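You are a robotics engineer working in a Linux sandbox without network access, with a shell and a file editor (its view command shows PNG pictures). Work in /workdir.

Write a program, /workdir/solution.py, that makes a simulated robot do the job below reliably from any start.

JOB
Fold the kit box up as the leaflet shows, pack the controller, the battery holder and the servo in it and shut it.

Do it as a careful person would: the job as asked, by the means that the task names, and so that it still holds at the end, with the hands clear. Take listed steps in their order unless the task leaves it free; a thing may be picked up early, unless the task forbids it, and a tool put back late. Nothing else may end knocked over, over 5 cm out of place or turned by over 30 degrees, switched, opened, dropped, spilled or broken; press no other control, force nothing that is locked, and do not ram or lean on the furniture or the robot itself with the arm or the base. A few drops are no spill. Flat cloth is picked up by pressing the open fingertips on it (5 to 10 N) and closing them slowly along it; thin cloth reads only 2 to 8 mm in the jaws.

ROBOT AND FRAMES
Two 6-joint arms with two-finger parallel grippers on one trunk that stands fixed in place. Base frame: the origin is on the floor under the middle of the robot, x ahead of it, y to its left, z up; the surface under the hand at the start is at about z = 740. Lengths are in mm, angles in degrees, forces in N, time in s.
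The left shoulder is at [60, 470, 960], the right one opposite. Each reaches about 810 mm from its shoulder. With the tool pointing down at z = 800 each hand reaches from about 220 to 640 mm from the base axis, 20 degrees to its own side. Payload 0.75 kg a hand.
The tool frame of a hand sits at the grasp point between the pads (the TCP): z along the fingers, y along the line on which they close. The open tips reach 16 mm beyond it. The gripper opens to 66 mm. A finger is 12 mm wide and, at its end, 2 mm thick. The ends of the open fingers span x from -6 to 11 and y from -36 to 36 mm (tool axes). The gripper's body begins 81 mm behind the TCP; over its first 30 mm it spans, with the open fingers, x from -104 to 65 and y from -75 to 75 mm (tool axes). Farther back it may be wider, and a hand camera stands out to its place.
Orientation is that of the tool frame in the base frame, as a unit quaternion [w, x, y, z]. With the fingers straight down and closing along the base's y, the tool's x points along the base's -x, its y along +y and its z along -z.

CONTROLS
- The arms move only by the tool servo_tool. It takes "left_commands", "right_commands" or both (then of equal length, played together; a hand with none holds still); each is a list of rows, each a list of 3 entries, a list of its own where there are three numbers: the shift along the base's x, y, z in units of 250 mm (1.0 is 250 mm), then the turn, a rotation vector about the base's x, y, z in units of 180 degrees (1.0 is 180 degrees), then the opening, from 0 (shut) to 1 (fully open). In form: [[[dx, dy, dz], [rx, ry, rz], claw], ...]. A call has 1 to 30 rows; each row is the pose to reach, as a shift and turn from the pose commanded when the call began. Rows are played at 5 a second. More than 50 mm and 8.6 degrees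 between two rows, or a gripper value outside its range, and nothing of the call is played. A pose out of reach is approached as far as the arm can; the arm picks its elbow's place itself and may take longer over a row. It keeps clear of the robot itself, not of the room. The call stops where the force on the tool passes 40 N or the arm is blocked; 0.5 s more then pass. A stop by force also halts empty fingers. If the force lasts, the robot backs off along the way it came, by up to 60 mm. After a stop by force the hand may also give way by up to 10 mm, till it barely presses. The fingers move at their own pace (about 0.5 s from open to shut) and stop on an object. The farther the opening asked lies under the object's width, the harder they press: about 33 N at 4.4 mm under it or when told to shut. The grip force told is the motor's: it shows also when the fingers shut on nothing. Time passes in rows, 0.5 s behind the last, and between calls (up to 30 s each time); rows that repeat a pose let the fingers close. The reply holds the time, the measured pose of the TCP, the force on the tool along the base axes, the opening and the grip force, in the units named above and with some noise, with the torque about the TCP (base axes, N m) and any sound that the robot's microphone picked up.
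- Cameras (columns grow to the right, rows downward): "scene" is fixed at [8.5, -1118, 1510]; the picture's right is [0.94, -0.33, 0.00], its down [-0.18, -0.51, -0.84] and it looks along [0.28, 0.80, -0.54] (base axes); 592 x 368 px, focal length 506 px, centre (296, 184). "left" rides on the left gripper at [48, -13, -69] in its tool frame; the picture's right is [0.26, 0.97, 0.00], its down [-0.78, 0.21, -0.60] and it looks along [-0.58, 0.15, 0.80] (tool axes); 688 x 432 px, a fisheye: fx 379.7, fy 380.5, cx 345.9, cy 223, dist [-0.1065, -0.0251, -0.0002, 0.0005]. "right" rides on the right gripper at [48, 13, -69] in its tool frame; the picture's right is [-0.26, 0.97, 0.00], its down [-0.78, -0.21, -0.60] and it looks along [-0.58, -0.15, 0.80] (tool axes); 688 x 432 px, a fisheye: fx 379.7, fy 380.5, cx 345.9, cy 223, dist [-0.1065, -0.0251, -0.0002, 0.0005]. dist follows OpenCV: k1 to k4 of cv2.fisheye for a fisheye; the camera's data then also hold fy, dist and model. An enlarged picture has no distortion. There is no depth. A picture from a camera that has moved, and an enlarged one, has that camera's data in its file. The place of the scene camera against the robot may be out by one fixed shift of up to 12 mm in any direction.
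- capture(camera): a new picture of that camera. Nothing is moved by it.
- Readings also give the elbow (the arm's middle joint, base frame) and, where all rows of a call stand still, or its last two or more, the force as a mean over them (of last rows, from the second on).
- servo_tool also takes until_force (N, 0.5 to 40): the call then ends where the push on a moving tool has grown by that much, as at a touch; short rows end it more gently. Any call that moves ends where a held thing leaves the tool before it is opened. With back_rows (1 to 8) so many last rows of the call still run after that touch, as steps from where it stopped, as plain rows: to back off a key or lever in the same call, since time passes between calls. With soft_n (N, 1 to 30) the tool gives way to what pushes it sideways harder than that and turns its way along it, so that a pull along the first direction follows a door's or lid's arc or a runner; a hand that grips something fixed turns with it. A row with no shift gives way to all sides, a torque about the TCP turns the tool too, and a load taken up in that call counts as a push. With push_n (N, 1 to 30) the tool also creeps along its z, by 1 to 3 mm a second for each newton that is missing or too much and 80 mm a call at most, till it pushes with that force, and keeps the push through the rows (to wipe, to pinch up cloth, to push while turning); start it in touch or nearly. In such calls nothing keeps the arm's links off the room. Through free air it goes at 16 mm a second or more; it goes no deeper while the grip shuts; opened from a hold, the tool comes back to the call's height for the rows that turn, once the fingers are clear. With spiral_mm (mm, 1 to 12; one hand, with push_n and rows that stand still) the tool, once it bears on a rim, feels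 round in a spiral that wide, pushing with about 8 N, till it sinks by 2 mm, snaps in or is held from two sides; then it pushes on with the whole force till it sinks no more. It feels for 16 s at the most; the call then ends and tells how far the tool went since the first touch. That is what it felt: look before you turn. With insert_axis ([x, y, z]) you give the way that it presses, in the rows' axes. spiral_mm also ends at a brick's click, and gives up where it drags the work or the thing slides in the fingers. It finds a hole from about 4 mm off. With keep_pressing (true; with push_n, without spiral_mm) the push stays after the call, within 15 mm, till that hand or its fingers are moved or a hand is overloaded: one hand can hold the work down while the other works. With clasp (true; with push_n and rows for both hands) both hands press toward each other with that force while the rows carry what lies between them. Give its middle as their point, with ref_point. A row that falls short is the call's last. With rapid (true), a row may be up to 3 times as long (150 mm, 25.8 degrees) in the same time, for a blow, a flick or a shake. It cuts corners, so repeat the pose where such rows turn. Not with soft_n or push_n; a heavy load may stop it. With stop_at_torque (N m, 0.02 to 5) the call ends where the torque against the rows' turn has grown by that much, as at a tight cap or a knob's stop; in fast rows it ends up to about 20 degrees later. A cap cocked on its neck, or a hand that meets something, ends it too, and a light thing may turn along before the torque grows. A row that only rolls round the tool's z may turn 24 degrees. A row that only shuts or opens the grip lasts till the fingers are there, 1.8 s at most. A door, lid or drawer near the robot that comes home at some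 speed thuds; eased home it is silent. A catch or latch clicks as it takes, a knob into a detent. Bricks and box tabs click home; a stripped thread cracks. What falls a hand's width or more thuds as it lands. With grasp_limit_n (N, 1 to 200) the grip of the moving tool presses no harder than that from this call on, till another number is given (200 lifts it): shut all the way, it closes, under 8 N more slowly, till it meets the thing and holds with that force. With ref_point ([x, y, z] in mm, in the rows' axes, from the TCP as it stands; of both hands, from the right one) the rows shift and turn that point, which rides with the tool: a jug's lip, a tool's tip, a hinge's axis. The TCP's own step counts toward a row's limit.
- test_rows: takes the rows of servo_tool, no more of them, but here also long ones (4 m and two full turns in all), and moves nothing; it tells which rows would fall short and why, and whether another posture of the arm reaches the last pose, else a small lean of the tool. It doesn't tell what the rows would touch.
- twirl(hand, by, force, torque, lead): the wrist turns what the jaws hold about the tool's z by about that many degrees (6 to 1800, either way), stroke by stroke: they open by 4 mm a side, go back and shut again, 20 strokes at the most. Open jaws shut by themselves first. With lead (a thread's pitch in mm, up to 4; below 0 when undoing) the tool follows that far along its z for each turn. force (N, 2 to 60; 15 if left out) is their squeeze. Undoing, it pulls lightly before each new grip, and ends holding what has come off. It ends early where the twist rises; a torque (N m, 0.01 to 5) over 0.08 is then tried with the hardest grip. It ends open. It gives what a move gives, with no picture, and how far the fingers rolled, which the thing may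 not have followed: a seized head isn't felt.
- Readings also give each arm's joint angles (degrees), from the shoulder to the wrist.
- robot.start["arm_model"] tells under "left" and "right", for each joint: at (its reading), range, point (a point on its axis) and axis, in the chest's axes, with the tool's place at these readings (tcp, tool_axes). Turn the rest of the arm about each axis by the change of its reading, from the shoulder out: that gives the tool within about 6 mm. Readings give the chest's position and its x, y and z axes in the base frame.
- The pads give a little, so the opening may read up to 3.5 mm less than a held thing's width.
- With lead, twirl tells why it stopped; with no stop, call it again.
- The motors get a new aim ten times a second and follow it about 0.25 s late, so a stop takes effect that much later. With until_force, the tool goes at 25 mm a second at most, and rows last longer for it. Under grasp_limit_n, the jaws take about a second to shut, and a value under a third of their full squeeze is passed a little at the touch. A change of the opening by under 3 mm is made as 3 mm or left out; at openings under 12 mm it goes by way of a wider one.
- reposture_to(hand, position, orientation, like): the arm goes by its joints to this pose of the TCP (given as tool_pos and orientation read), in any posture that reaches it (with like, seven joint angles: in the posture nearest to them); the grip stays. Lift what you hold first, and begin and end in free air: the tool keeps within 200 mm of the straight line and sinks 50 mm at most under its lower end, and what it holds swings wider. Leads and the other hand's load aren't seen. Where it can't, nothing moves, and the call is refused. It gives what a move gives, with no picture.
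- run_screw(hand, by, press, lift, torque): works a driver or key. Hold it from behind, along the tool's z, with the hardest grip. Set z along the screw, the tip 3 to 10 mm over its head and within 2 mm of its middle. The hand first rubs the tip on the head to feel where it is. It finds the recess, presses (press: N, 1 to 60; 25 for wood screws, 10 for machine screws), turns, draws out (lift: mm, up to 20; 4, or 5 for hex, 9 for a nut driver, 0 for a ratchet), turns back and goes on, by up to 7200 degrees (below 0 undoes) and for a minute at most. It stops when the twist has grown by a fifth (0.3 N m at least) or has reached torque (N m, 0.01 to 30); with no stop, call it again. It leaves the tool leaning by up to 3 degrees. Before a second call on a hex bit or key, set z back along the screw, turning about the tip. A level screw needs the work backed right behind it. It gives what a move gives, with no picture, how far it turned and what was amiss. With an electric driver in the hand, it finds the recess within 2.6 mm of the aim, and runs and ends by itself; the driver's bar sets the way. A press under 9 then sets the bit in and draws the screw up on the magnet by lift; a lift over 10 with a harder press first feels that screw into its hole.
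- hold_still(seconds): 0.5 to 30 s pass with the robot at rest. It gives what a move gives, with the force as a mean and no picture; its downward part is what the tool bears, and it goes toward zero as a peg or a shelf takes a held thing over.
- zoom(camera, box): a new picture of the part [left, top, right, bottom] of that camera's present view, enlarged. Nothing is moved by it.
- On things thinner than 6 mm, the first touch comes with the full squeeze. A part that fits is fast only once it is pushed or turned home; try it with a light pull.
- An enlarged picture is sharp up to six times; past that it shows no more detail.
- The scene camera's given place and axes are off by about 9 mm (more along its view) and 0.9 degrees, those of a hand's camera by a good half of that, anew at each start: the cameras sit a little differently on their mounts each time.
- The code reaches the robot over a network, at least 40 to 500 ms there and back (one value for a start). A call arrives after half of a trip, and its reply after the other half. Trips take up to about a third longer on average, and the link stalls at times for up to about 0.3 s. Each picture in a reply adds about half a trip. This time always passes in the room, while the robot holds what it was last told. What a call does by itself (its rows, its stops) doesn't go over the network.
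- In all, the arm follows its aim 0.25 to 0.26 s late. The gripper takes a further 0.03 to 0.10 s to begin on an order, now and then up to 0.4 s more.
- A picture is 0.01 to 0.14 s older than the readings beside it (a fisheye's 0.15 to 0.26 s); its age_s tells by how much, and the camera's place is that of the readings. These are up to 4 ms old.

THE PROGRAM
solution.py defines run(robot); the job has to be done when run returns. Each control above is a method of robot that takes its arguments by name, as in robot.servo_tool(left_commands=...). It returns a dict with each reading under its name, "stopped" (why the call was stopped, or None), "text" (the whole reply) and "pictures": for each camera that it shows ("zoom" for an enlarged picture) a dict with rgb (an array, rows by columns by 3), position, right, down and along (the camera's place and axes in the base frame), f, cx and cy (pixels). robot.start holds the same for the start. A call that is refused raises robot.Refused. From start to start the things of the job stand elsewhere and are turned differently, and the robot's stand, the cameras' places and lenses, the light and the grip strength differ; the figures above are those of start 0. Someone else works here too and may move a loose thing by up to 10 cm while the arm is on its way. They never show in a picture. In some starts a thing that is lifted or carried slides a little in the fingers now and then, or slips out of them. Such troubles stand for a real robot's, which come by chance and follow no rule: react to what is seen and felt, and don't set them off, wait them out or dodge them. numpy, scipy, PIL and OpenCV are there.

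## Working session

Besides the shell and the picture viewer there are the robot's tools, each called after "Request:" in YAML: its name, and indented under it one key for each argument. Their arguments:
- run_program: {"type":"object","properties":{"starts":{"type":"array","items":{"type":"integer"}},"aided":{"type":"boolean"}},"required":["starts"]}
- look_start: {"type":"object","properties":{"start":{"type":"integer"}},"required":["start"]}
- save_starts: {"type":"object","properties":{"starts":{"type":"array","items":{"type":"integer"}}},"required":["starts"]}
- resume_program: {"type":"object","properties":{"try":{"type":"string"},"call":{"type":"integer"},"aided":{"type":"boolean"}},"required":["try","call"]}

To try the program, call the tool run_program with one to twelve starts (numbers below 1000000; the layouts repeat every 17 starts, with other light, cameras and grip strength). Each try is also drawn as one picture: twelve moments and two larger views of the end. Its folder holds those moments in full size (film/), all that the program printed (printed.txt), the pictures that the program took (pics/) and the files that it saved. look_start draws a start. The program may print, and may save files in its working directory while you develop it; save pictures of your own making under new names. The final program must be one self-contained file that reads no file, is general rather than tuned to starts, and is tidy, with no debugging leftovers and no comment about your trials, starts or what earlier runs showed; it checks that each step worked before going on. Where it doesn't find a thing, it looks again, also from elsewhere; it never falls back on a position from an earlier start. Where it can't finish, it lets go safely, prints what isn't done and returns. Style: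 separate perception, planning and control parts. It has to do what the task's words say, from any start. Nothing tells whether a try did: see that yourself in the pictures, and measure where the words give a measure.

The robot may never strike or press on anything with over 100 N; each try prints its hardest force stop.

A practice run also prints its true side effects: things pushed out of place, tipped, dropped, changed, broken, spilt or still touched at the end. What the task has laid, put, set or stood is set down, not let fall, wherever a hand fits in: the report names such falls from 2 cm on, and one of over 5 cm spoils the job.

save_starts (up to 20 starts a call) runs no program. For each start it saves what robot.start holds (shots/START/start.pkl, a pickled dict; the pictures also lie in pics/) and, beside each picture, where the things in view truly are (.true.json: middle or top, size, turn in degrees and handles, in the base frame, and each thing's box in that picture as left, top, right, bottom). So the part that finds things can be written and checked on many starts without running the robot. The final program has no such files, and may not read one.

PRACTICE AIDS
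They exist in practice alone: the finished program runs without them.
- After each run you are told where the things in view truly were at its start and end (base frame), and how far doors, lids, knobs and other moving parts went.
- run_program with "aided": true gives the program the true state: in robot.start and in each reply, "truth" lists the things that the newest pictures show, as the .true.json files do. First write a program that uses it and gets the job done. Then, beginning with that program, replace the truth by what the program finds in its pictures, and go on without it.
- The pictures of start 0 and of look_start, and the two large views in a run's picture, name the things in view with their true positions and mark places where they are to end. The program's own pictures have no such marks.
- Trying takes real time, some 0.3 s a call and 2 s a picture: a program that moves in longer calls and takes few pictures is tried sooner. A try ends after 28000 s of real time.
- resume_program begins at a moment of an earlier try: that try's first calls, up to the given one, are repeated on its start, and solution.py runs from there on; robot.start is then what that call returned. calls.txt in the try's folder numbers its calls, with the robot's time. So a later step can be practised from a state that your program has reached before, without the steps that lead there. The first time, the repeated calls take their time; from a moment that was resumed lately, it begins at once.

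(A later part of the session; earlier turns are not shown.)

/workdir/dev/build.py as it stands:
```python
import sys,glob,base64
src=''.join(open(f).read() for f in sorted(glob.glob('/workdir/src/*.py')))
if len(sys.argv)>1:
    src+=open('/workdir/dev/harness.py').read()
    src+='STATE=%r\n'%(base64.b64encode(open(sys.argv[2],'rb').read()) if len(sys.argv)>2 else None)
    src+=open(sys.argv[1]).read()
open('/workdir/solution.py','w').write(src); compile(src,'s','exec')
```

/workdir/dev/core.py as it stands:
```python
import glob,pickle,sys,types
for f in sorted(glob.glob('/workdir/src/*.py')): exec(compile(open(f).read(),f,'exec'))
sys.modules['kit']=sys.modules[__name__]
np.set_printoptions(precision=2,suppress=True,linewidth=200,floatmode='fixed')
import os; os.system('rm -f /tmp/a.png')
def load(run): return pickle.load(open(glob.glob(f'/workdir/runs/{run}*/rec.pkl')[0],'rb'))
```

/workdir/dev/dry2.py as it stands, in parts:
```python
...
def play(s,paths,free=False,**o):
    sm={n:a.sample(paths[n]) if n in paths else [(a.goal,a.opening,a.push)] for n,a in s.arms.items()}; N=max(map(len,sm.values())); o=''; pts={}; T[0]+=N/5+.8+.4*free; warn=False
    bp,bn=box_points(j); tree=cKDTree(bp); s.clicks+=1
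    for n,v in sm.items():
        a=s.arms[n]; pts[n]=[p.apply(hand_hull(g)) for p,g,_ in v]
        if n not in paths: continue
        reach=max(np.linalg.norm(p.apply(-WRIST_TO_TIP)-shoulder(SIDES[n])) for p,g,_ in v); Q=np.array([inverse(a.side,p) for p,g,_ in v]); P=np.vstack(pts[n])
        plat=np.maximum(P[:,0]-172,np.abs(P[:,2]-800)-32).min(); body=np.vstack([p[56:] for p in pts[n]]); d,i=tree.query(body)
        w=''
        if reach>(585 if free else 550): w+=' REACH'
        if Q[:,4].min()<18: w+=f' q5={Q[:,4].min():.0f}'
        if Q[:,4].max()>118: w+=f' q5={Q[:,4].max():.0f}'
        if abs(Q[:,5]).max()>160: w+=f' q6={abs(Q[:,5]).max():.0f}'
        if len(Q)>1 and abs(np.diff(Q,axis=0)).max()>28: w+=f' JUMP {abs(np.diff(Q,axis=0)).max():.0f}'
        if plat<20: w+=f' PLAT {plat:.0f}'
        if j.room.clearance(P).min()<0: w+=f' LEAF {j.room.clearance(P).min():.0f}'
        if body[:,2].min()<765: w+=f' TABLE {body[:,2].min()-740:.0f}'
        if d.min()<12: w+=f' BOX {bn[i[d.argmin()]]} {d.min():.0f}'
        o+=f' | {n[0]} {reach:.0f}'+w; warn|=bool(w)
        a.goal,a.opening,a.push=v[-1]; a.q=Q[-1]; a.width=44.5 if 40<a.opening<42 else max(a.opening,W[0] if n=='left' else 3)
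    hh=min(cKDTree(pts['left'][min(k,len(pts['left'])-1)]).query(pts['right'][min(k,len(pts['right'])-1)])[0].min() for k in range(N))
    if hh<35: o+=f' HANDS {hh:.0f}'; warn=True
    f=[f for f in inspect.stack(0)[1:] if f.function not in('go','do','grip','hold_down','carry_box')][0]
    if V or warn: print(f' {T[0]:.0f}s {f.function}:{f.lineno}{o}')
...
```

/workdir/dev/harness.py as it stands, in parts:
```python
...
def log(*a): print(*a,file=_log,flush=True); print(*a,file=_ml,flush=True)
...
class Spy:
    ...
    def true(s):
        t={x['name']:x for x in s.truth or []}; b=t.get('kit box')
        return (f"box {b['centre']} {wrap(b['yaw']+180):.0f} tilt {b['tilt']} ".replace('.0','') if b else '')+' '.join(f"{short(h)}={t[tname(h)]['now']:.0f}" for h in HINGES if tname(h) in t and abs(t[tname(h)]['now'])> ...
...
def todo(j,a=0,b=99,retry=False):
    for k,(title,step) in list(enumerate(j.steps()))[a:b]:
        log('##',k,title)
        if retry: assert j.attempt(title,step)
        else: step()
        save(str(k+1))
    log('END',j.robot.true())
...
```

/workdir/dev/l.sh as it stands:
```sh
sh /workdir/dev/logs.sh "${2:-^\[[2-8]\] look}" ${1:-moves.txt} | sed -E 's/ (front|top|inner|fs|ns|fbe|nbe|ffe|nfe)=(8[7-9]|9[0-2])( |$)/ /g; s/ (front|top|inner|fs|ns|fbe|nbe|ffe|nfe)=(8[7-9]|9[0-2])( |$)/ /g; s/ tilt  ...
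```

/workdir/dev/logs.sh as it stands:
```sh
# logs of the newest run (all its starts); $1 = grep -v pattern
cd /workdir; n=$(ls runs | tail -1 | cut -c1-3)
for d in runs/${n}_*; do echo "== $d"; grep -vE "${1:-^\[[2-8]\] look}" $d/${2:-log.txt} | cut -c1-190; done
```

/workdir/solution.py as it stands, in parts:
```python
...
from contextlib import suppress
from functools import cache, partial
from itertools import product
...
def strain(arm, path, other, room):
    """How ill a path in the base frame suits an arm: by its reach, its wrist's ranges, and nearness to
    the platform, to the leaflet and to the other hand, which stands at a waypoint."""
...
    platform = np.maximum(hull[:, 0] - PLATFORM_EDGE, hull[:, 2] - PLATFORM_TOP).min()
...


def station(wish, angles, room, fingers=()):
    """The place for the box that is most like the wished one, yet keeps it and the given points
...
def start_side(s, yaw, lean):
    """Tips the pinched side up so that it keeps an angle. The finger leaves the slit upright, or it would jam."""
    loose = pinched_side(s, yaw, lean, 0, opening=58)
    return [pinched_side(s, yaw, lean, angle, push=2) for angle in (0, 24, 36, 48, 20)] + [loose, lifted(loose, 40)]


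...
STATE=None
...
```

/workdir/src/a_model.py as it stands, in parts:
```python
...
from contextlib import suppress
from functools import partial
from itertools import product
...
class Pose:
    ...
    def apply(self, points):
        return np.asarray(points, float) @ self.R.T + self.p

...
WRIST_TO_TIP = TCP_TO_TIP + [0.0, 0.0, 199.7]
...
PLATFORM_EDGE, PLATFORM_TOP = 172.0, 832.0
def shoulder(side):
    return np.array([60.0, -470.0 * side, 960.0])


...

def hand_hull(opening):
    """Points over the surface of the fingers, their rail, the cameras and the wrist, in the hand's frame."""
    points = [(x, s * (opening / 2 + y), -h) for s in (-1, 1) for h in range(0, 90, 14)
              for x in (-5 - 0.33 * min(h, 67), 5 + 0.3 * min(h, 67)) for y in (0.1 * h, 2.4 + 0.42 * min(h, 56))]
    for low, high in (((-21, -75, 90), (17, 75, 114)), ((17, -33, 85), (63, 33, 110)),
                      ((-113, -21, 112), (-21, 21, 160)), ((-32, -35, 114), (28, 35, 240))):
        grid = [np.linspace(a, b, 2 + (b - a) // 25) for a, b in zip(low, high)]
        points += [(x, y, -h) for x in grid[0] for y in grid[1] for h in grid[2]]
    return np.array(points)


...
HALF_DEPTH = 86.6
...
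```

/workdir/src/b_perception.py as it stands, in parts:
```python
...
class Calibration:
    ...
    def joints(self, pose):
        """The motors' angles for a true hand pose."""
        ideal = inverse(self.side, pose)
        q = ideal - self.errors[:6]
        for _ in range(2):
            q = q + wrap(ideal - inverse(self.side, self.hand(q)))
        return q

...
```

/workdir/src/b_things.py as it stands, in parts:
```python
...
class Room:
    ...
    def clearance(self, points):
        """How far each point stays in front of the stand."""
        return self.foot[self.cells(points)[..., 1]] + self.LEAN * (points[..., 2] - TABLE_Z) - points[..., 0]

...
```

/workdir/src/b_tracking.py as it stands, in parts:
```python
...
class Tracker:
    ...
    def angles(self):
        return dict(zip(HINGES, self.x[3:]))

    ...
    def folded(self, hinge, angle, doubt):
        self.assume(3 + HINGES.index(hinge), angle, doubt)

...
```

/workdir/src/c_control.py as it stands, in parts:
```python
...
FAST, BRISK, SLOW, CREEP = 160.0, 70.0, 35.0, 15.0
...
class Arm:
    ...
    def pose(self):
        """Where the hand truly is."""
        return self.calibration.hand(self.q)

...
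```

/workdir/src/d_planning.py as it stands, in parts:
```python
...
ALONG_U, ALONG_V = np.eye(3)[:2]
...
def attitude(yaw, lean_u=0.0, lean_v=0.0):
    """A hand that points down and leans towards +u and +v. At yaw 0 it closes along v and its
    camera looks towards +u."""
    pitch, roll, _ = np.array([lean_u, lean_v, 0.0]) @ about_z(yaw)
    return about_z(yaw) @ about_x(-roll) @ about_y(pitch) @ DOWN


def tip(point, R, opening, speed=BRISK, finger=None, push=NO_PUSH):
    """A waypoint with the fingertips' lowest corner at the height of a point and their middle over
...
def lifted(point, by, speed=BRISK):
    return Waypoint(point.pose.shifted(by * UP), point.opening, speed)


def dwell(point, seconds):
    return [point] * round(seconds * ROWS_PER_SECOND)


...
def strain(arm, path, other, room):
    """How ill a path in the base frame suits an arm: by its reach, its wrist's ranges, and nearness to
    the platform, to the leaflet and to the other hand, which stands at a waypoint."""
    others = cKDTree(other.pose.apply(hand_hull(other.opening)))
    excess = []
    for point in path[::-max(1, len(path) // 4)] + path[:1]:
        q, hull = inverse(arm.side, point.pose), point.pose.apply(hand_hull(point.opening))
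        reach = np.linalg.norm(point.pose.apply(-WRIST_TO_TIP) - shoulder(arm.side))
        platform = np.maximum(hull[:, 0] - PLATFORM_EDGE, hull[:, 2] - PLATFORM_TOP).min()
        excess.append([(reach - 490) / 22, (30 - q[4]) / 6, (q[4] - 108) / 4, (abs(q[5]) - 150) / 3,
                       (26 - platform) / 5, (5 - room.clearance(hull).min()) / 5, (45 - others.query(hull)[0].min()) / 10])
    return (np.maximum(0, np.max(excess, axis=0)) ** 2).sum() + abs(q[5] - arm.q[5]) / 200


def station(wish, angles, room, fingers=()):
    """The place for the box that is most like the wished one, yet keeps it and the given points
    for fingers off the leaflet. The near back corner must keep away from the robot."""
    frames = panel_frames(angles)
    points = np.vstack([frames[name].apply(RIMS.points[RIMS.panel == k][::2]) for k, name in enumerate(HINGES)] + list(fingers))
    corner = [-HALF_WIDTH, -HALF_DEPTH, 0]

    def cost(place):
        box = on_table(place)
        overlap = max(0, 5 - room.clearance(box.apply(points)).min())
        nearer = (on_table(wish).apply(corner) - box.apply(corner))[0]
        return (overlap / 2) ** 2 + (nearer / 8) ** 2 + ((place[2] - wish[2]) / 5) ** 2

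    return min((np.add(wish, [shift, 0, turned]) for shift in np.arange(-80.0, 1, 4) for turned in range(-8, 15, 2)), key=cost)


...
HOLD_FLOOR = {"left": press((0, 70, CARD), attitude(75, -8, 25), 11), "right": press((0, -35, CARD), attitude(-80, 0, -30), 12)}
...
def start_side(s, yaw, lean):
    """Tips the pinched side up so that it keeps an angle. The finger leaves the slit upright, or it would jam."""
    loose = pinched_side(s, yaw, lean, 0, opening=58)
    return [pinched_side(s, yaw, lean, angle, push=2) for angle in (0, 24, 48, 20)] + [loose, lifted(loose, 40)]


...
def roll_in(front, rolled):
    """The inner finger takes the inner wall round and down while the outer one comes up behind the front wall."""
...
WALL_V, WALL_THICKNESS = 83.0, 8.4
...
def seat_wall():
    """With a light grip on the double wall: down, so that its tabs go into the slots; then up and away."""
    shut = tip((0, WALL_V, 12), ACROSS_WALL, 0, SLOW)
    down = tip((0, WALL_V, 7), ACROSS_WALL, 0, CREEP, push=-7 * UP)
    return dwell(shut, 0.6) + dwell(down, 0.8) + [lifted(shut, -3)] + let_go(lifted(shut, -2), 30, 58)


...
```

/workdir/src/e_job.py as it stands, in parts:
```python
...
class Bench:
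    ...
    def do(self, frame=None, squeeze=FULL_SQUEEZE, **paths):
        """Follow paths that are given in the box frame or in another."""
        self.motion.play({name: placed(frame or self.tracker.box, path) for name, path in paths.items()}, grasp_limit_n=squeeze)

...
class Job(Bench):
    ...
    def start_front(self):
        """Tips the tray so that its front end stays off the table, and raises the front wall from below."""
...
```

View /tmp/a.png

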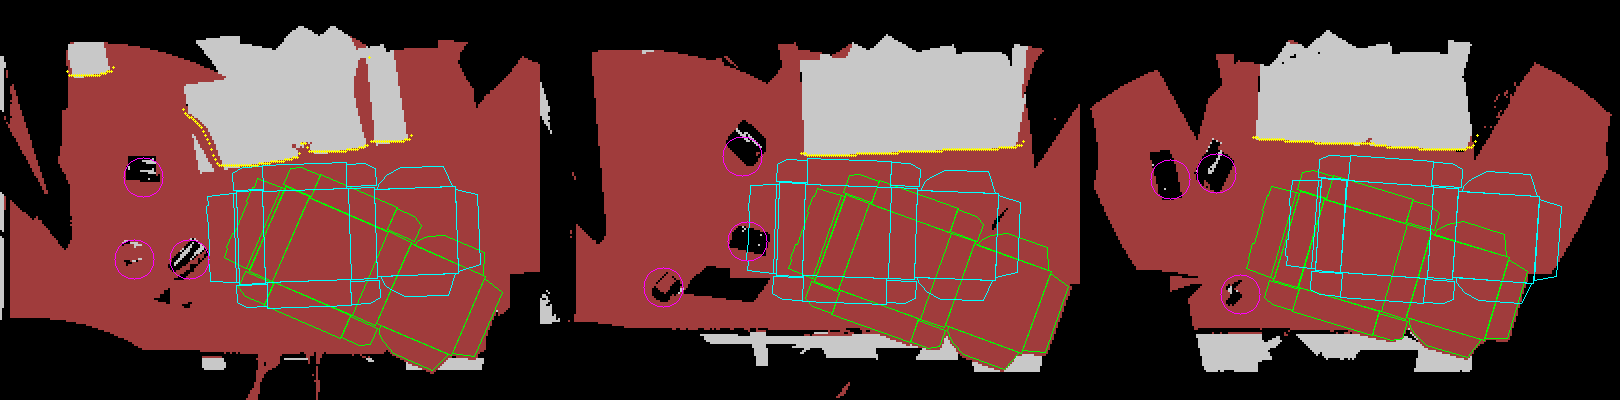

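```bash
cd /workdir/dev && echo '{"14":[700,-183,-81],"15":[685,-209,-79],"7":[637,-38,-81],"6":[648,-174,-87],"10":[666,-9,-93]}' > leaf.json; sed -i "s/if d.min()<12: w+=/if V and d.min()<12: w+=/; s/if hh<35/if hh<(20 if 'front' in title or 'lid' in title else 35)/; s/body\[:,2\].min()<765/body[:,2].min()<758/" dry2.py; python3 dry2.py $(seq 0 16) 2>&1 | tr '\n' ';' | sed 's/;==/\n==/g; s/  */ /g'
```

```text
== start 0; 63s fold_side:366 | r 435 PLAT 15 HANDS 32; 76s fetch_by_ear:319 | l 488 | r 535 HANDS 24; 394s stations 400,-4 400,-4 392,-14 400,-2 400,-2 400,-4 380,-8 cpu 5
== start 1; 81s fold_side:366 | r 435 PLAT 15 HANDS 32; 381s stations 400,-4 400,-4 392,-14 400,-2 400,-2 400,-4 380,-8 cpu 4
== start 2; 53s fold_side:366 | r 435 PLAT 15 HANDS 32; 356s stations 400,-4 400,-4 392,-14 400,-2 400,-2 400,-4 380,-8 cpu 3
== start 3; 81s fold_side:366 | r 435 PLAT 15 HANDS 32; 382s stations 400,-4 400,-4 392,-14 400,-2 400,-2 400,-4 380,-8 cpu 4
== start 4; 64s fold_side:366 | r 435 PLAT 15 HANDS 32; 77s fetch_by_ear:319 | l 488 | r 535 HANDS 24; 396s stations 400,-4 400,-4 392,-14 400,-2 400,-2 400,-4 380,-8 cpu 5
== start 5; 34s move_part:250 | l 583 REACH; 97s fold_side:366 | r 435 PLAT 15 HANDS 32; 398s stations 400,-4 400,-4 392,-14 400,-2 400,-2 400,-4 380,-8 cpu 4
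== start 6; 43s start_side:334 | r 530 q5=17 JUMP 30; 68s fetch_by_ear:322 | r 382 PLAT 19; 82s fold_side:366 | r 435 PLAT 15 HANDS 32; 385s stations 392,-2 400,-4 392,-14 400,-2 400,-2 400,-4 380,-8 cpu 3
== start 7; 31s start_side:334 | r 542 q5=13 JUMP 37; 56s fetch_by_ear:322 | r 372 PLAT 20; 63s start_side:334 | r 497 PLAT 17; 70s fold_side:366 | r 430 PLAT 13 HANDS 32; 373s stations 384,4 392,-2 392,-14 400,-2 400,-2 400,-4 380,-8 cpu 3
== start 8; 96s fold_side:366 | r 435 PLAT 15 HANDS 32; 399s stations 400,-4 400,-4 392,-14 400,-2 400,-2 400,-4 380,-8 cpu 4
== start 9; 69s fold_side:366 | r 435 PLAT 15 HANDS 32; 369s stations 400,-4 400,-4 392,-14 400,-2 400,-2 400,-4 380,-8 cpu 4
== start 10; 15s start_side:334 | r 528 q5=18 q6=174 JUMP 333; 54s fold_side:366 | r 435 PLAT 15 HANDS 32; 358s stations 400,-4 400,-4 392,-14 400,-2 400,-2 400,-4 380,-8 cpu 4
== start 11; 98s fold_side:366 | r 435 PLAT 15 HANDS 32; 399s stations 400,-4 400,-4 392,-14 400,-2 400,-2 400,-4 380,-8 cpu 5
== start 12; 81s fold_side:366 | r 435 PLAT 15 HANDS 32; 381s stations 400,-4 400,-4 392,-14 400,-2 400,-2 400,-4 380,-8 cpu 3
== start 13; 63s fold_side:366 | r 435 PLAT 15 HANDS 32; 76s fetch_by_ear:319 | l 488 | r 535 HANDS 24; 391s stations 400,-4 400,-4 392,-14 400,-2 400,-2 400,-4 380,-8 cpu 4
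== start 14; 21s move_part:250 | l 556 REACH; 80s fold_side:366 | r 435 PLAT 15 HANDS 32; 381s stations 400,-4 400,-4 392,-14 400,-2 400,-2 400,-4 380,-8 cpu 3
== start 15; 21s move_part:250 | l 551 REACH; 52s fold_side:366 | r 435 PLAT 15 HANDS 32; 65s fetch_by_ear:319 | l 488 | r 535 HANDS 24; 383s stations 400,-4 400,-4 392,-14 400,-2 400,-2 400,-4 380,-8 cpu 3
== start 16; 34s move_part:250 | l 581 REACH; 97s fold_side:366 | r 435 PLAT 15 HANDS 32; 397s stations 400,-4 400,-4 392,-14 400,-2 400,-2 400,-4 380,-8 cpu 4;
```

```bash
cd /workdir && python3 - <<'E'
s=open('src/d_planning.py').read()
a=s.index("    others = cKDTree(other.pose"); b=s.index('def station')
s=s[:a]+'''    q = np.unwrap([arm.calibration.joints(point.pose) for point in path], period=360, axis=0)
    hull = np.vstack([point.pose.apply(hand_hull(round(point.opening))) for point in path])
    reach = max(np.linalg.norm(point.pose.apply(-WRIST_TO_TIP) - shoulder(arm.side)) for point in path)
    platform = np.maximum(hull[:, 0] - PLATFORM_EDGE, hull[:, 2] - PLATFORM_TOP).min()
    hands = cKDTree(other.pose.apply(hand_hull(round(other.opening)))).query(hull, distance_upper_bound=45)[0].min()
    excess = [(reach - 490) / 22, (30 - q[:, 4].min()) / 6, (q[:, 4].max() - 108) / 4, (np.abs(q[:, 5]).max() - 150) / 3,
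              (28 - platform) / 5, (5 - room.clearance(hull).min()) / 5, (45 - hands) / 10]
    return (np.maximum(0, excess) ** 2).sum() + abs(q[0, 5] - arm.q[5]) / 200


'''+s[b:]
s=s.replace("for angle in (0, 24, 48, 20)]","for angle in (0, 24, 36, 48, 20)]")
open('src/d_planning.py','w').write(s)
s=open('src/a_model.py').read()
s=s.replace("def hand_hull(","@cache\ndef hand_hull(").replace("import partial","import cache, partial")
open('src/a_model.py','w').write(s)
E
cd dev; python3 dry2.py 0 1 6 7 10 2>&1 | tr '\n' ';' | sed 's/;==/\n==/g; s/  */ /g'; python3 dry2.py -v 7 | grep -A22 'raise one' | tr '\n' ';' | sed 's/  */ /g'; cd ..; cat > dev/exp.py <<'E'
def exp(j,r):
    todo(j)
E
python3 dev/build.py dev/exp.py
```

```text
== start 0; 397s stations 400,-4 400,-4 392,-14 400,-2 400,-2 400,-4 380,-8 cpu 4
== start 1; 381s stations 400,-4 400,-4 392,-14 400,-2 400,-2 400,-4 380,-8 cpu 3
== start 6; 43s start_side:334 | r 552 REACH; 68s fetch_by_ear:322 | r 382 PLAT 19; 385s stations 392,-2 400,-4 392,-14 400,-2 400,-2 400,-4 380,-8 cpu 4
== start 7; 26s fetch_by_ear:324 | r 554 REACH; 31s start_side:334 | r 561 REACH; 56s fetch_by_ear:322 | r 372 PLAT 20; 63s start_side:334 | r 497 PLAT 17; 372s stations 384,4 392,-2 392,-14 400,-2 400,-2 400,-4 380,-8 cpu 3
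== start 10; 356s stations 400,-4 400,-4 392,-14 400,-2 400,-2 400,-4 380,-8 cpu 3;## raise one side; 19s fetch_by_ear:319 | l 414 | r 439; 23s fetch_by_ear:322 | r 434; to [384.00 -55.00 4.00]; 26s fetch_by_ear:324 | r 554 REACH; 31s start_side:334 | r 561 REACH; chose [ 90 5 -30]; 34s fold_side:361 | l 466 | r 564; 35s fold_side:361 | l 464; 39s fold_side:366 | r 539; 49s fold_side:368 | r 499;## raise the other side; 52s fetch_by_ear:319 | l 466 | r 479; 56s fetch_by_ear:322 | r 372 PLAT 20; to [392.00 -55.00 -2.00]; 58s fetch_by_ear:324 | r 386; 63s start_side:334 | r 497 PLAT 17; chose [-90 0 -10]; 66s fold_side:361 | l 479 | r 397; 68s fold_side:361 | l 478; 72s fold_side:366 | r 449; 82s fold_side:368 | r 446;## fold in the near back ear;
```

```bash
cd /workdir && sed -i 's/np.add(wish, \[shift, 0, turned\])/np.add(wish, [shift, -HALF_WIDTH * sin(turned), turned])/; s/for angle in (0, 24, 36, 48, 20)/for angle in (0, 24, 38, 51, 20)/' src/d_planning.py && python3 dev/build.py dev/exp.py
```

```text
(no output)
```

Request:
run_program:
  starts: [1]
  aided: true

```text
start 1: the program ran to its end; ended at 226 s after 96 calls; force stops 0; side effects: kit box is still touched; kit box front is still touched; kit box inner is still touched; picture: runs/066_start1/film.png
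truly, at the start (base frame, mm): kit box middle [337.0, -179.0, 741.0], turned 155.0 degrees; controller middle [532.0, 182.0, 750.0], turned 60.0 degrees; kit box inside top [336.0, -181.0, 743.0], turned 155.0 degrees; battery holder middle [333.0, 274.0, 750.0], turned -169.0 degrees; servo middle [388.0, 103.0, 750.0], turned 131.0 degrees; kit box front wall middle [385.0, -78.0, 741.0], turned to -0.0 degrees (shut 90.0, open 0.0); kit box right side middle [231.0, -129.0, 741.0], turned to 0.0 degrees (shut 90.0, open 0.0); kit box wall top middle [397.0, -51.0, 741.0], turned to -0.0 degrees (shut 90.0, open 0.0); kit box right front ear middle [279.0, -27.0, 741.0], turned to -0.0 degrees (shut 90.0, open 0.0); kit box inner wall middle [409.0, -26.0, 741.0], turned to -0.0 degrees (shut 90.0, open 0.0); kit box left side middle [443.0, -229.0, 741.0], turned to 0.0 degrees (shut 90.0, open 0.0); kit box back wall middle [289.0, -281.0, 741.0], turned to -0.0 degrees (shut 90.0, open 0.0); kit box left front ear middle [490.0, -127.0, 741.0], turned to -0.0 degrees (shut 90.0, open 0.0); kit box right back ear middle [183.0, -230.0, 741.0], turned to 0.0 degrees (shut 90.0, open 0.0); kit box left back ear middle [395.0, -330.0, 741.0], turned to 0.0 degrees (shut 90.0, open 0.0); kit box lid middle [243.0, -377.0, 741.0], turned to -0.0 degrees (shut 90.0, open 0.0)
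truly, at the end (base frame, mm): kit box middle [403.0, -66.0, 741.0], turned 173.0 degrees; controller middle [526.0, 292.0, 750.0], turned 59.0 degrees; kit box inside top [403.0, -68.0, 743.0], turned 173.0 degrees; battery holder middle [333.0, 274.0, 750.0], turned -169.0 degrees; servo middle [425.0, 256.0, 750.0], turned 131.0 degrees; kit box inner wall middle [412.0, 7.0, 769.0], turned to 73.4 degrees (shut 90.0, open 0.0); kit box front wall middle [414.0, 21.0, 767.0], turned to 88.8 degrees (shut 90.0, open 0.0); kit box wall top middle [413.0, 18.0, 793.0], turned to 89.3 degrees (shut 90.0, open 0.0); kit box right front ear middle [351.0, 24.0, 767.0], turned to 89.5 degrees (shut 90.0, open 0.0); kit box left front ear middle [475.0, 10.0, 767.0], turned to 89.5 degrees (shut 90.0, open 0.0); kit box back wall middle [390.0, -177.0, 745.0], turned to 7.9 degrees (shut 90.0, open 0.0); kit box left back ear middle [456.0, -156.0, 767.0], turned to 90.5 degrees (shut 90.0, open 0.0); kit box right back ear middle [331.0, -140.0, 767.0], turned to 90.9 degrees (shut 90.0, open 0.0); kit box left side middle [494.0, -77.0, 767.0], turned to 90.0 degrees (shut 90.0, open 0.0); kit box right side middle [312.0, -55.0, 767.0], turned to 90.0 degrees (shut 90.0, open 0.0); kit box lid middle [377.0, -283.0, 757.0], turned to -1.6 degrees (shut 90.0, open 0.0)
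truly, parts that move: kit box front wall turns from 90 (shut) to 0 (open) degrees: -0 at the start, -0.1 to 90.5 on the way, 88.8 at the end; kit box right side turns from 90 (shut) to 0 (open) degrees: 0 at the start, -0.1 to 157.2 on the way, 90 at the end; kit box wall top turns from 90 (shut) to 0 (open) degrees: -0 at the start, -0 to 97 on the way, 89.3 at the end; kit box right front ear turns from 90 (shut) to 0 (open) degrees: -0 at the start, -66.6 to 147.7 on the way, 89.5 at the end; kit box inner wall turns from 90 (shut) to 0 (open) degrees: -0 at the start, -0 to 73.4 on the way, 73.4 at the end; kit box left side turns from 90 (shut) to 0 (open) degrees: 0 at the start, 0 to 158 on the way, 90 at the end; kit box back wall turns from 90 (shut) to 0 (open) degrees: -0 at the start, -0.7 to 30.5 on the way, 7.9 at the end; kit box left front ear turns from 90 (shut) to 0 (open) degrees: -0 at the start, -68.5 to 147.7 on the way, 89.5 at the end
```

```bash
cd /workdir; cat > dev/m.sh <<'E'
# m.sh RUN FROMSTEP [TOSTEP] [file]: compact log
f=$(ls -d /workdir/runs/$1* | tail -1)/${4:-moves.txt}
sed -n "/^## $2 /,/^## $((${3:-98}+1)) /p" $f | grep -v '^STATE' | sed -E 's/ +/ /g; s/\[ /[/g; s/ \]/]/g; s/ tilt 0//; s/stopped in //; s/: the held thing left.*/ slip/; s/\. / /g; s/\.\]/]/g'
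E
sh dev/m.sh 066 1 9 log.txt; sh dev/m.sh 066 10
```

```text
## 1 get the battery holder out of the way
## 2 get the servo out of the way
## 3 get the controller out of the way
## 4 raise one side
[30] look r ok 111 0.95 [336.4 -175.5 -25] T337,-179,-25 
 !! 33 row 15 (right hand) slip
[35] look r ok 108 0.95 [400.8 -56.7 -4.8] T402,-62,-5 fs=18/18 fbe=0/0
[38] look r ok 107 0.80 [401 -56.7 -4.9] T402,-62,-5 fbe=1/0
[42] look r ok 100 0.78 [401.7 -57.1 -5.4] T401,-63,-6 fs=91/91 ffe=-31/-32 fbe=-30/-32
## 5 raise the other side
[44] look r ok 105 0.72 [399.7 -56.9 -5.8] T401,-63,-6 fbe=-32
[47] look r ok 76 0.62 [399 -57.1 -6] T401,-64,-6 fbe=-32 ns=20/19 nbe=0/-0
[50] look r ok 80 0.85 [398.8 -57.1 -6] T401,-64,-6 fbe=-32 nbe=1/-0
[54] look r ok 83 1.00 [399.1 -58.3 -6] T402,-65,-6 fbe=-32/-32 ns=93/92 nfe=-22?/-35 nbe=-22?/-35
## 6 fold in the near back ear
[60] look r ok 123 0.78 [398.7 -58 -5.7] T402,-64,-6 fbe=-32/-32 ns=90/89 nfe=-22?/-35 nbe=75?/92
[62] look r ok 176 0.71 [399.2 -57.5 -5.9] T402,-64,-6 fbe=-32 nfe=-22?/-35 nbe=91/92
## 7 fold in the far back ear
[67] look r ok 64 0.75 [402.2 -59.9 -5.8] T402,-64,-6 fs=85/87 fbe=75?/91 nfe=-22?/-35
[69] look r ok 150 0.73 [401.7 -58.7 -6] T402,-64,-6 fbe=90/91 nfe=-22?/-35
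## 8 fold in the near front ear
[75] look l ok 199 0.85 [400.1 -58.3 -6.4] T402,-64,-6 ns=90/89 nfe=87/87
## 9 fold in the far front ear
[80] look l ok 114 0.84 [403.3 -58.1 -6.1] T402,-64,-6 fs=84/85 ffe=75?/86
[82] look l ok 161 0.82 [402.7 -58.6 -6.2] T402,-64,-6 ffe=84/86
## 10 roll in the front wall
## 10 roll in the front wall
 83 t185 l~ [-90 53 71] e [1.5 -1.5 -0.2] F [14 -14 -4] w29.6 0N
 85 t196 l [-91 45 102] e [-0.1 0.5 -2.3] F [-3 3 -10] w30.0 0N
 86 t199 l~ [2 182 85] e [2.4 0.5 0.6] F [5 -2 5] w65.9 0N
 87 t201 l [1 155 26] e [0.7 -0.4 1.1] F [-14 9 5] w65.9 0N
 88 t203 r~ [1 -32 26] e [0.7 3.3 0.9] F [-9 -9 6] w0.0 20N
 89 t204 r [1 -33 4] e [0.6 2.4 -1.7] F [4 3 16] w0.0 21N
 90 t209 l [1 115 92] e [1.1 -0.3 -1.5] F [18 -11 -5] w65.9 0N
 91 t210 l~ [2 200 75] e [2.4 -1.5 -2.3] F [15 -8 -6] w65.9 0N
[92] look l ok 100 0.64 [399.6 -58.5 -5.9] T402,-65,-6 front=38/37 back=7/8
 93 t213 l~ [2 202 74] e [1.7 -0.7 -0.9] F [16 -5 -6] w44.9 0N
 !! 95 row 9 (left hand) slip
 96 t226 l [0 78 14] e [-0.1 -5.1 1] F [17 -22 -4] w19.1 20N
todo:1951 fold_front:1737 roll_front:1771 require:1502 Failed('the inner wall does not go in')
```

```bash
cd /workdir && cat > dev/exp.py <<'E'
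def exp(j,r):
    def st(l): log(l,r.true(),j.arms['left'].width, r.lastr['left_finger_force'])
    j.start_front()
    path = roll_in(j.tracker.angles["front"], 0)
    def at(inner, height, outer=HALF_DEPTH + 1.5,lean=0): return tip((0, inner, height), attitude(0,-10,lean), outer - inner, SLOW, -ALONG_V)
    def shut(lean,v=WALL_V,z=12): return tip((0, v, z), attitude(0,-10,lean), 0, SLOW)
    j.do(left=path); st('rolled')
    j.do(left=[at(62, 15), at(66, 13), at(74, 13)] + [shut(0,80)]*3); st('bite1')
    j.do(left=dwell(at(55, 13, 100), 0.8)+[at(58, 11,lean=-3), at(64, 11,lean=-5), at(72, 11,lean=-5)]+[shut(-5,80)]*3); st('bite2')
    for l in (0,5,10,15):
        j.do(left=[shut(l,81,13)]*2); st(l)
        if j.arms['left'].width<11: break
    j.do(left=[shut(0)]); st('back')
    if j.arms['left'].width<11:
        j.do(right=[lifted(HOLD_FLOOR["right"][0], 28)]); j.do(left=seat_wall(), squeeze=5); st('seated')
        for hinge, doubt in (("front", 15), ("top", 2), ("inner", 2)): j.tracker.folded(hinge, 90, doubt)
        todo(j,10)
E
python3 dev/build.py dev/exp.py runs/066_start1/state_10.pkl; grep STATE runs/066_start1/log.txt | tail -1
```

```text
STATE 10 call 82 t 182.4
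```

Request:
resume_program:
  try: "066_start1"
  call: 82
  aided: true

```text
start 1: the program ran to its end; ended at 241 s after 23 calls; force stops 0; side effects: none; picture: runs/067_start1/film.png
truly, at the start (base frame, mm): kit box middle [337.0, -179.0, 741.0], turned 155.0 degrees; controller middle [532.0, 182.0, 750.0], turned 60.0 degrees; kit box inside top [336.0, -181.0, 743.0], turned 155.0 degrees; battery holder middle [333.0, 274.0, 750.0], turned -169.0 degrees; servo middle [388.0, 103.0, 750.0], turned 131.0 degrees; kit box front wall middle [385.0, -78.0, 741.0], turned to -0.0 degrees (shut 90.0, open 0.0); kit box right side middle [231.0, -129.0, 741.0], turned to 0.0 degrees (shut 90.0, open 0.0); kit box wall top middle [397.0, -51.0, 741.0], turned to -0.0 degrees (shut 90.0, open 0.0); kit box right front ear middle [279.0, -27.0, 741.0], turned to -0.0 degrees (shut 90.0, open 0.0); kit box inner wall middle [409.0, -26.0, 741.0], turned to -0.0 degrees (shut 90.0, open 0.0); kit box left side middle [443.0, -229.0, 741.0], turned to 0.0 degrees (shut 90.0, open 0.0); kit box back wall middle [289.0, -281.0, 741.0], turned to -0.0 degrees (shut 90.0, open 0.0); kit box left front ear middle [490.0, -127.0, 741.0], turned to -0.0 degrees (shut 90.0, open 0.0); kit box right back ear middle [183.0, -230.0, 741.0], turned to 0.0 degrees (shut 90.0, open 0.0); kit box left back ear middle [395.0, -330.0, 741.0], turned to 0.0 degrees (shut 90.0, open 0.0); kit box lid middle [243.0, -377.0, 741.0], turned to -0.0 degrees (shut 90.0, open 0.0)
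truly, at the end (base frame, mm): kit box middle [402.0, -65.0, 741.0], turned 174.0 degrees; controller middle [526.0, 292.0, 750.0], turned 59.0 degrees; kit box inside top [402.0, -67.0, 743.0], turned 174.0 degrees; battery holder middle [333.0, 274.0, 750.0], turned -169.0 degrees; servo middle [425.0, 256.0, 750.0], turned 131.0 degrees; kit box wall top middle [411.0, 18.0, 793.0], turned to 82.4 degrees (shut 90.0, open 0.0); kit box front wall middle [411.0, 21.0, 767.0], turned to 89.5 degrees (shut 90.0, open 0.0); kit box inner wall middle [410.0, 14.0, 768.0], turned to 96.7 degrees (shut 90.0, open 0.0); kit box lid middle [379.0, -282.0, 758.0], turned to -1.7 degrees (shut 90.0, open 0.0); kit box lid flap middle [368.0, -384.0, 770.0], turned to 0.0 degrees (shut 90.0, open 0.0); kit box right side middle [311.0, -56.0, 767.0], turned to 90.0 degrees (shut 90.0, open 0.0); kit box right lid wing middle [272.0, -274.0, 759.0], turned to 0.1 degrees (shut 90.0, open 0.0); kit box left lid wing middle [485.0, -297.0, 759.0], turned to 0.1 degrees (shut 90.0, open 0.0); kit box back wall middle [390.0, -177.0, 745.0], turned to 8.4 degrees (shut 90.0, open 0.0); kit box right back ear middle [330.0, -141.0, 767.0], turned to 90.6 degrees (shut 90.0, open 0.0); kit box left back ear middle [456.0, -155.0, 767.0], turned to 90.3 degrees (shut 90.0, open 0.0)
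truly, parts that move: kit box front wall turns from 90 (shut) to 0 (open) degrees: -0 at the start, -0.1 to 90.5 on the way, 89.5 at the end; kit box right side turns from 90 (shut) to 0 (open) degrees: 0 at the start, -0.1 to 157.2 on the way, 90 at the end; kit box wall top turns from 90 (shut) to 0 (open) degrees: -0 at the start, -0 to 97.7 on the way, 82.4 at the end; kit box right front ear turns from 90 (shut) to 0 (open) degrees: -0 at the start, -66.6 to 147.7 on the way, 89.6 at the end; kit box inner wall turns from 90 (shut) to 0 (open) degrees: -0 at the start, -0 to 109.9 on the way, 96.7 at the end; kit box left side turns from 90 (shut) to 0 (open) degrees: 0 at the start, 0 to 158 on the way, 90 at the end; kit box back wall turns from 90 (shut) to 0 (open) degrees: -0 at the start, -0.7 to 30.5 on the way, 8.4 at the end; kit box left front ear turns from 90 (shut) to 0 (open) degrees: -0 at the start, -68.5 to 147.7 on the way, 89.6 at the end
```

```bash
cd /workdir; sh dev/l.sh | tail -n +10 | sed -E 's/ +/ /g' | cut -c1-150
```

```text
[92] look l ok 99 0.67 [399.5 -58.7 -5.9] T402,-64,-6 front=38/37 back=7/8
 !! 94 stopped in row 16 (left hand): the held thing left the tool; the commanded pose is now the measured one []
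 94 t219 l [ 2 76 33] e [1.7 2.4 7.1] F [-7 9 0] w25.4 7N
rolled box [402, -65] -6 top=98 inner=33 back=8 lid=-2 ns=90 25.4 7.0
 95 t221 l [ 5 79 22] e [ 4.7 -1. 8.8] F [-16 21 13] w18.3 25N
bite1 box [402, -65] -7 top=96 inner=63 back=8 lid=-2 ns=90 18.3 25.2
 96 t224 l [ 1 76 13] e [ 1.1 -3.7 0.4] F [ 15 -21 -3] w22.6 24N
bite2 box [403, -66, 742] -7 top=96 inner=64 back=8 lid=-2 ns=90 22.6 24.5
 97 t226 l [ 1 80 14] e [ 1.1 -0.9 0.5] F [ 16 -20 -4] w12.9 18N
0 box [402, -67] -7 top=72 inner=101 back=8 ns=90 12.9 18.2
 98 t228 l [ 1 81 14] e [ 0.9 -0.4 0.2] F [ 16 -19 -4] w9.0 26N
5 box [402, -68, 742] -7 top=70 inner=110 back=9 ns=90 9.0 25.8
 99 t229 l [ 0 82 14] e [-0.1 -0.9 0.7] F [-17 19 6] w8.6 26N
back box [402, -67] -6 top=76 inner=104 back=8 lid=-2 ns=90 8.6 26.1
 100 t230 r [ -3 -36 37] e [-2.7 -1.5 -5.9] F [ 9 10 -8] w0.0 20N
 !! 101 ['heard: click, click']
 101 t234 l [-1 84 63] e [-0.5 0.8 -6.1] F [-3 3 -9] w30.4 0N
seated box [402, -65] -6 top=82 inner=97 back=8 lid=-2 ns=90 30.4 0.0
## 10 roll in the front wall
 102 t236 l~ [-3 83 57] e [-3.3 -0.1 -7.5] F [-1 3 3] w6.6 0N
 103 t237 l [-1 82 67] e [-0.7 -0.5 2.4] F [ 5 -4 -7] w0.0 1N
 104 t241 l~ [-60 118 112] e [ 1.7 -0.9 2.1] F [ 14 -15 -3] w65.9 0N
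 104 t241 r~ [ -3 -254 129] e [ 1.1 -1. -3.4] F [11 6 -4] w65.9 0N
[105] look l ok 139 0.56 [400.1 -71.2 -5.6] T402,-65,-6 front=74/90 top=90/82 inner=90/97 ffe=84/90 nfe=86/90
todo:1951 fold_front:1742 require:1502 Failed('it does not stay up')
```

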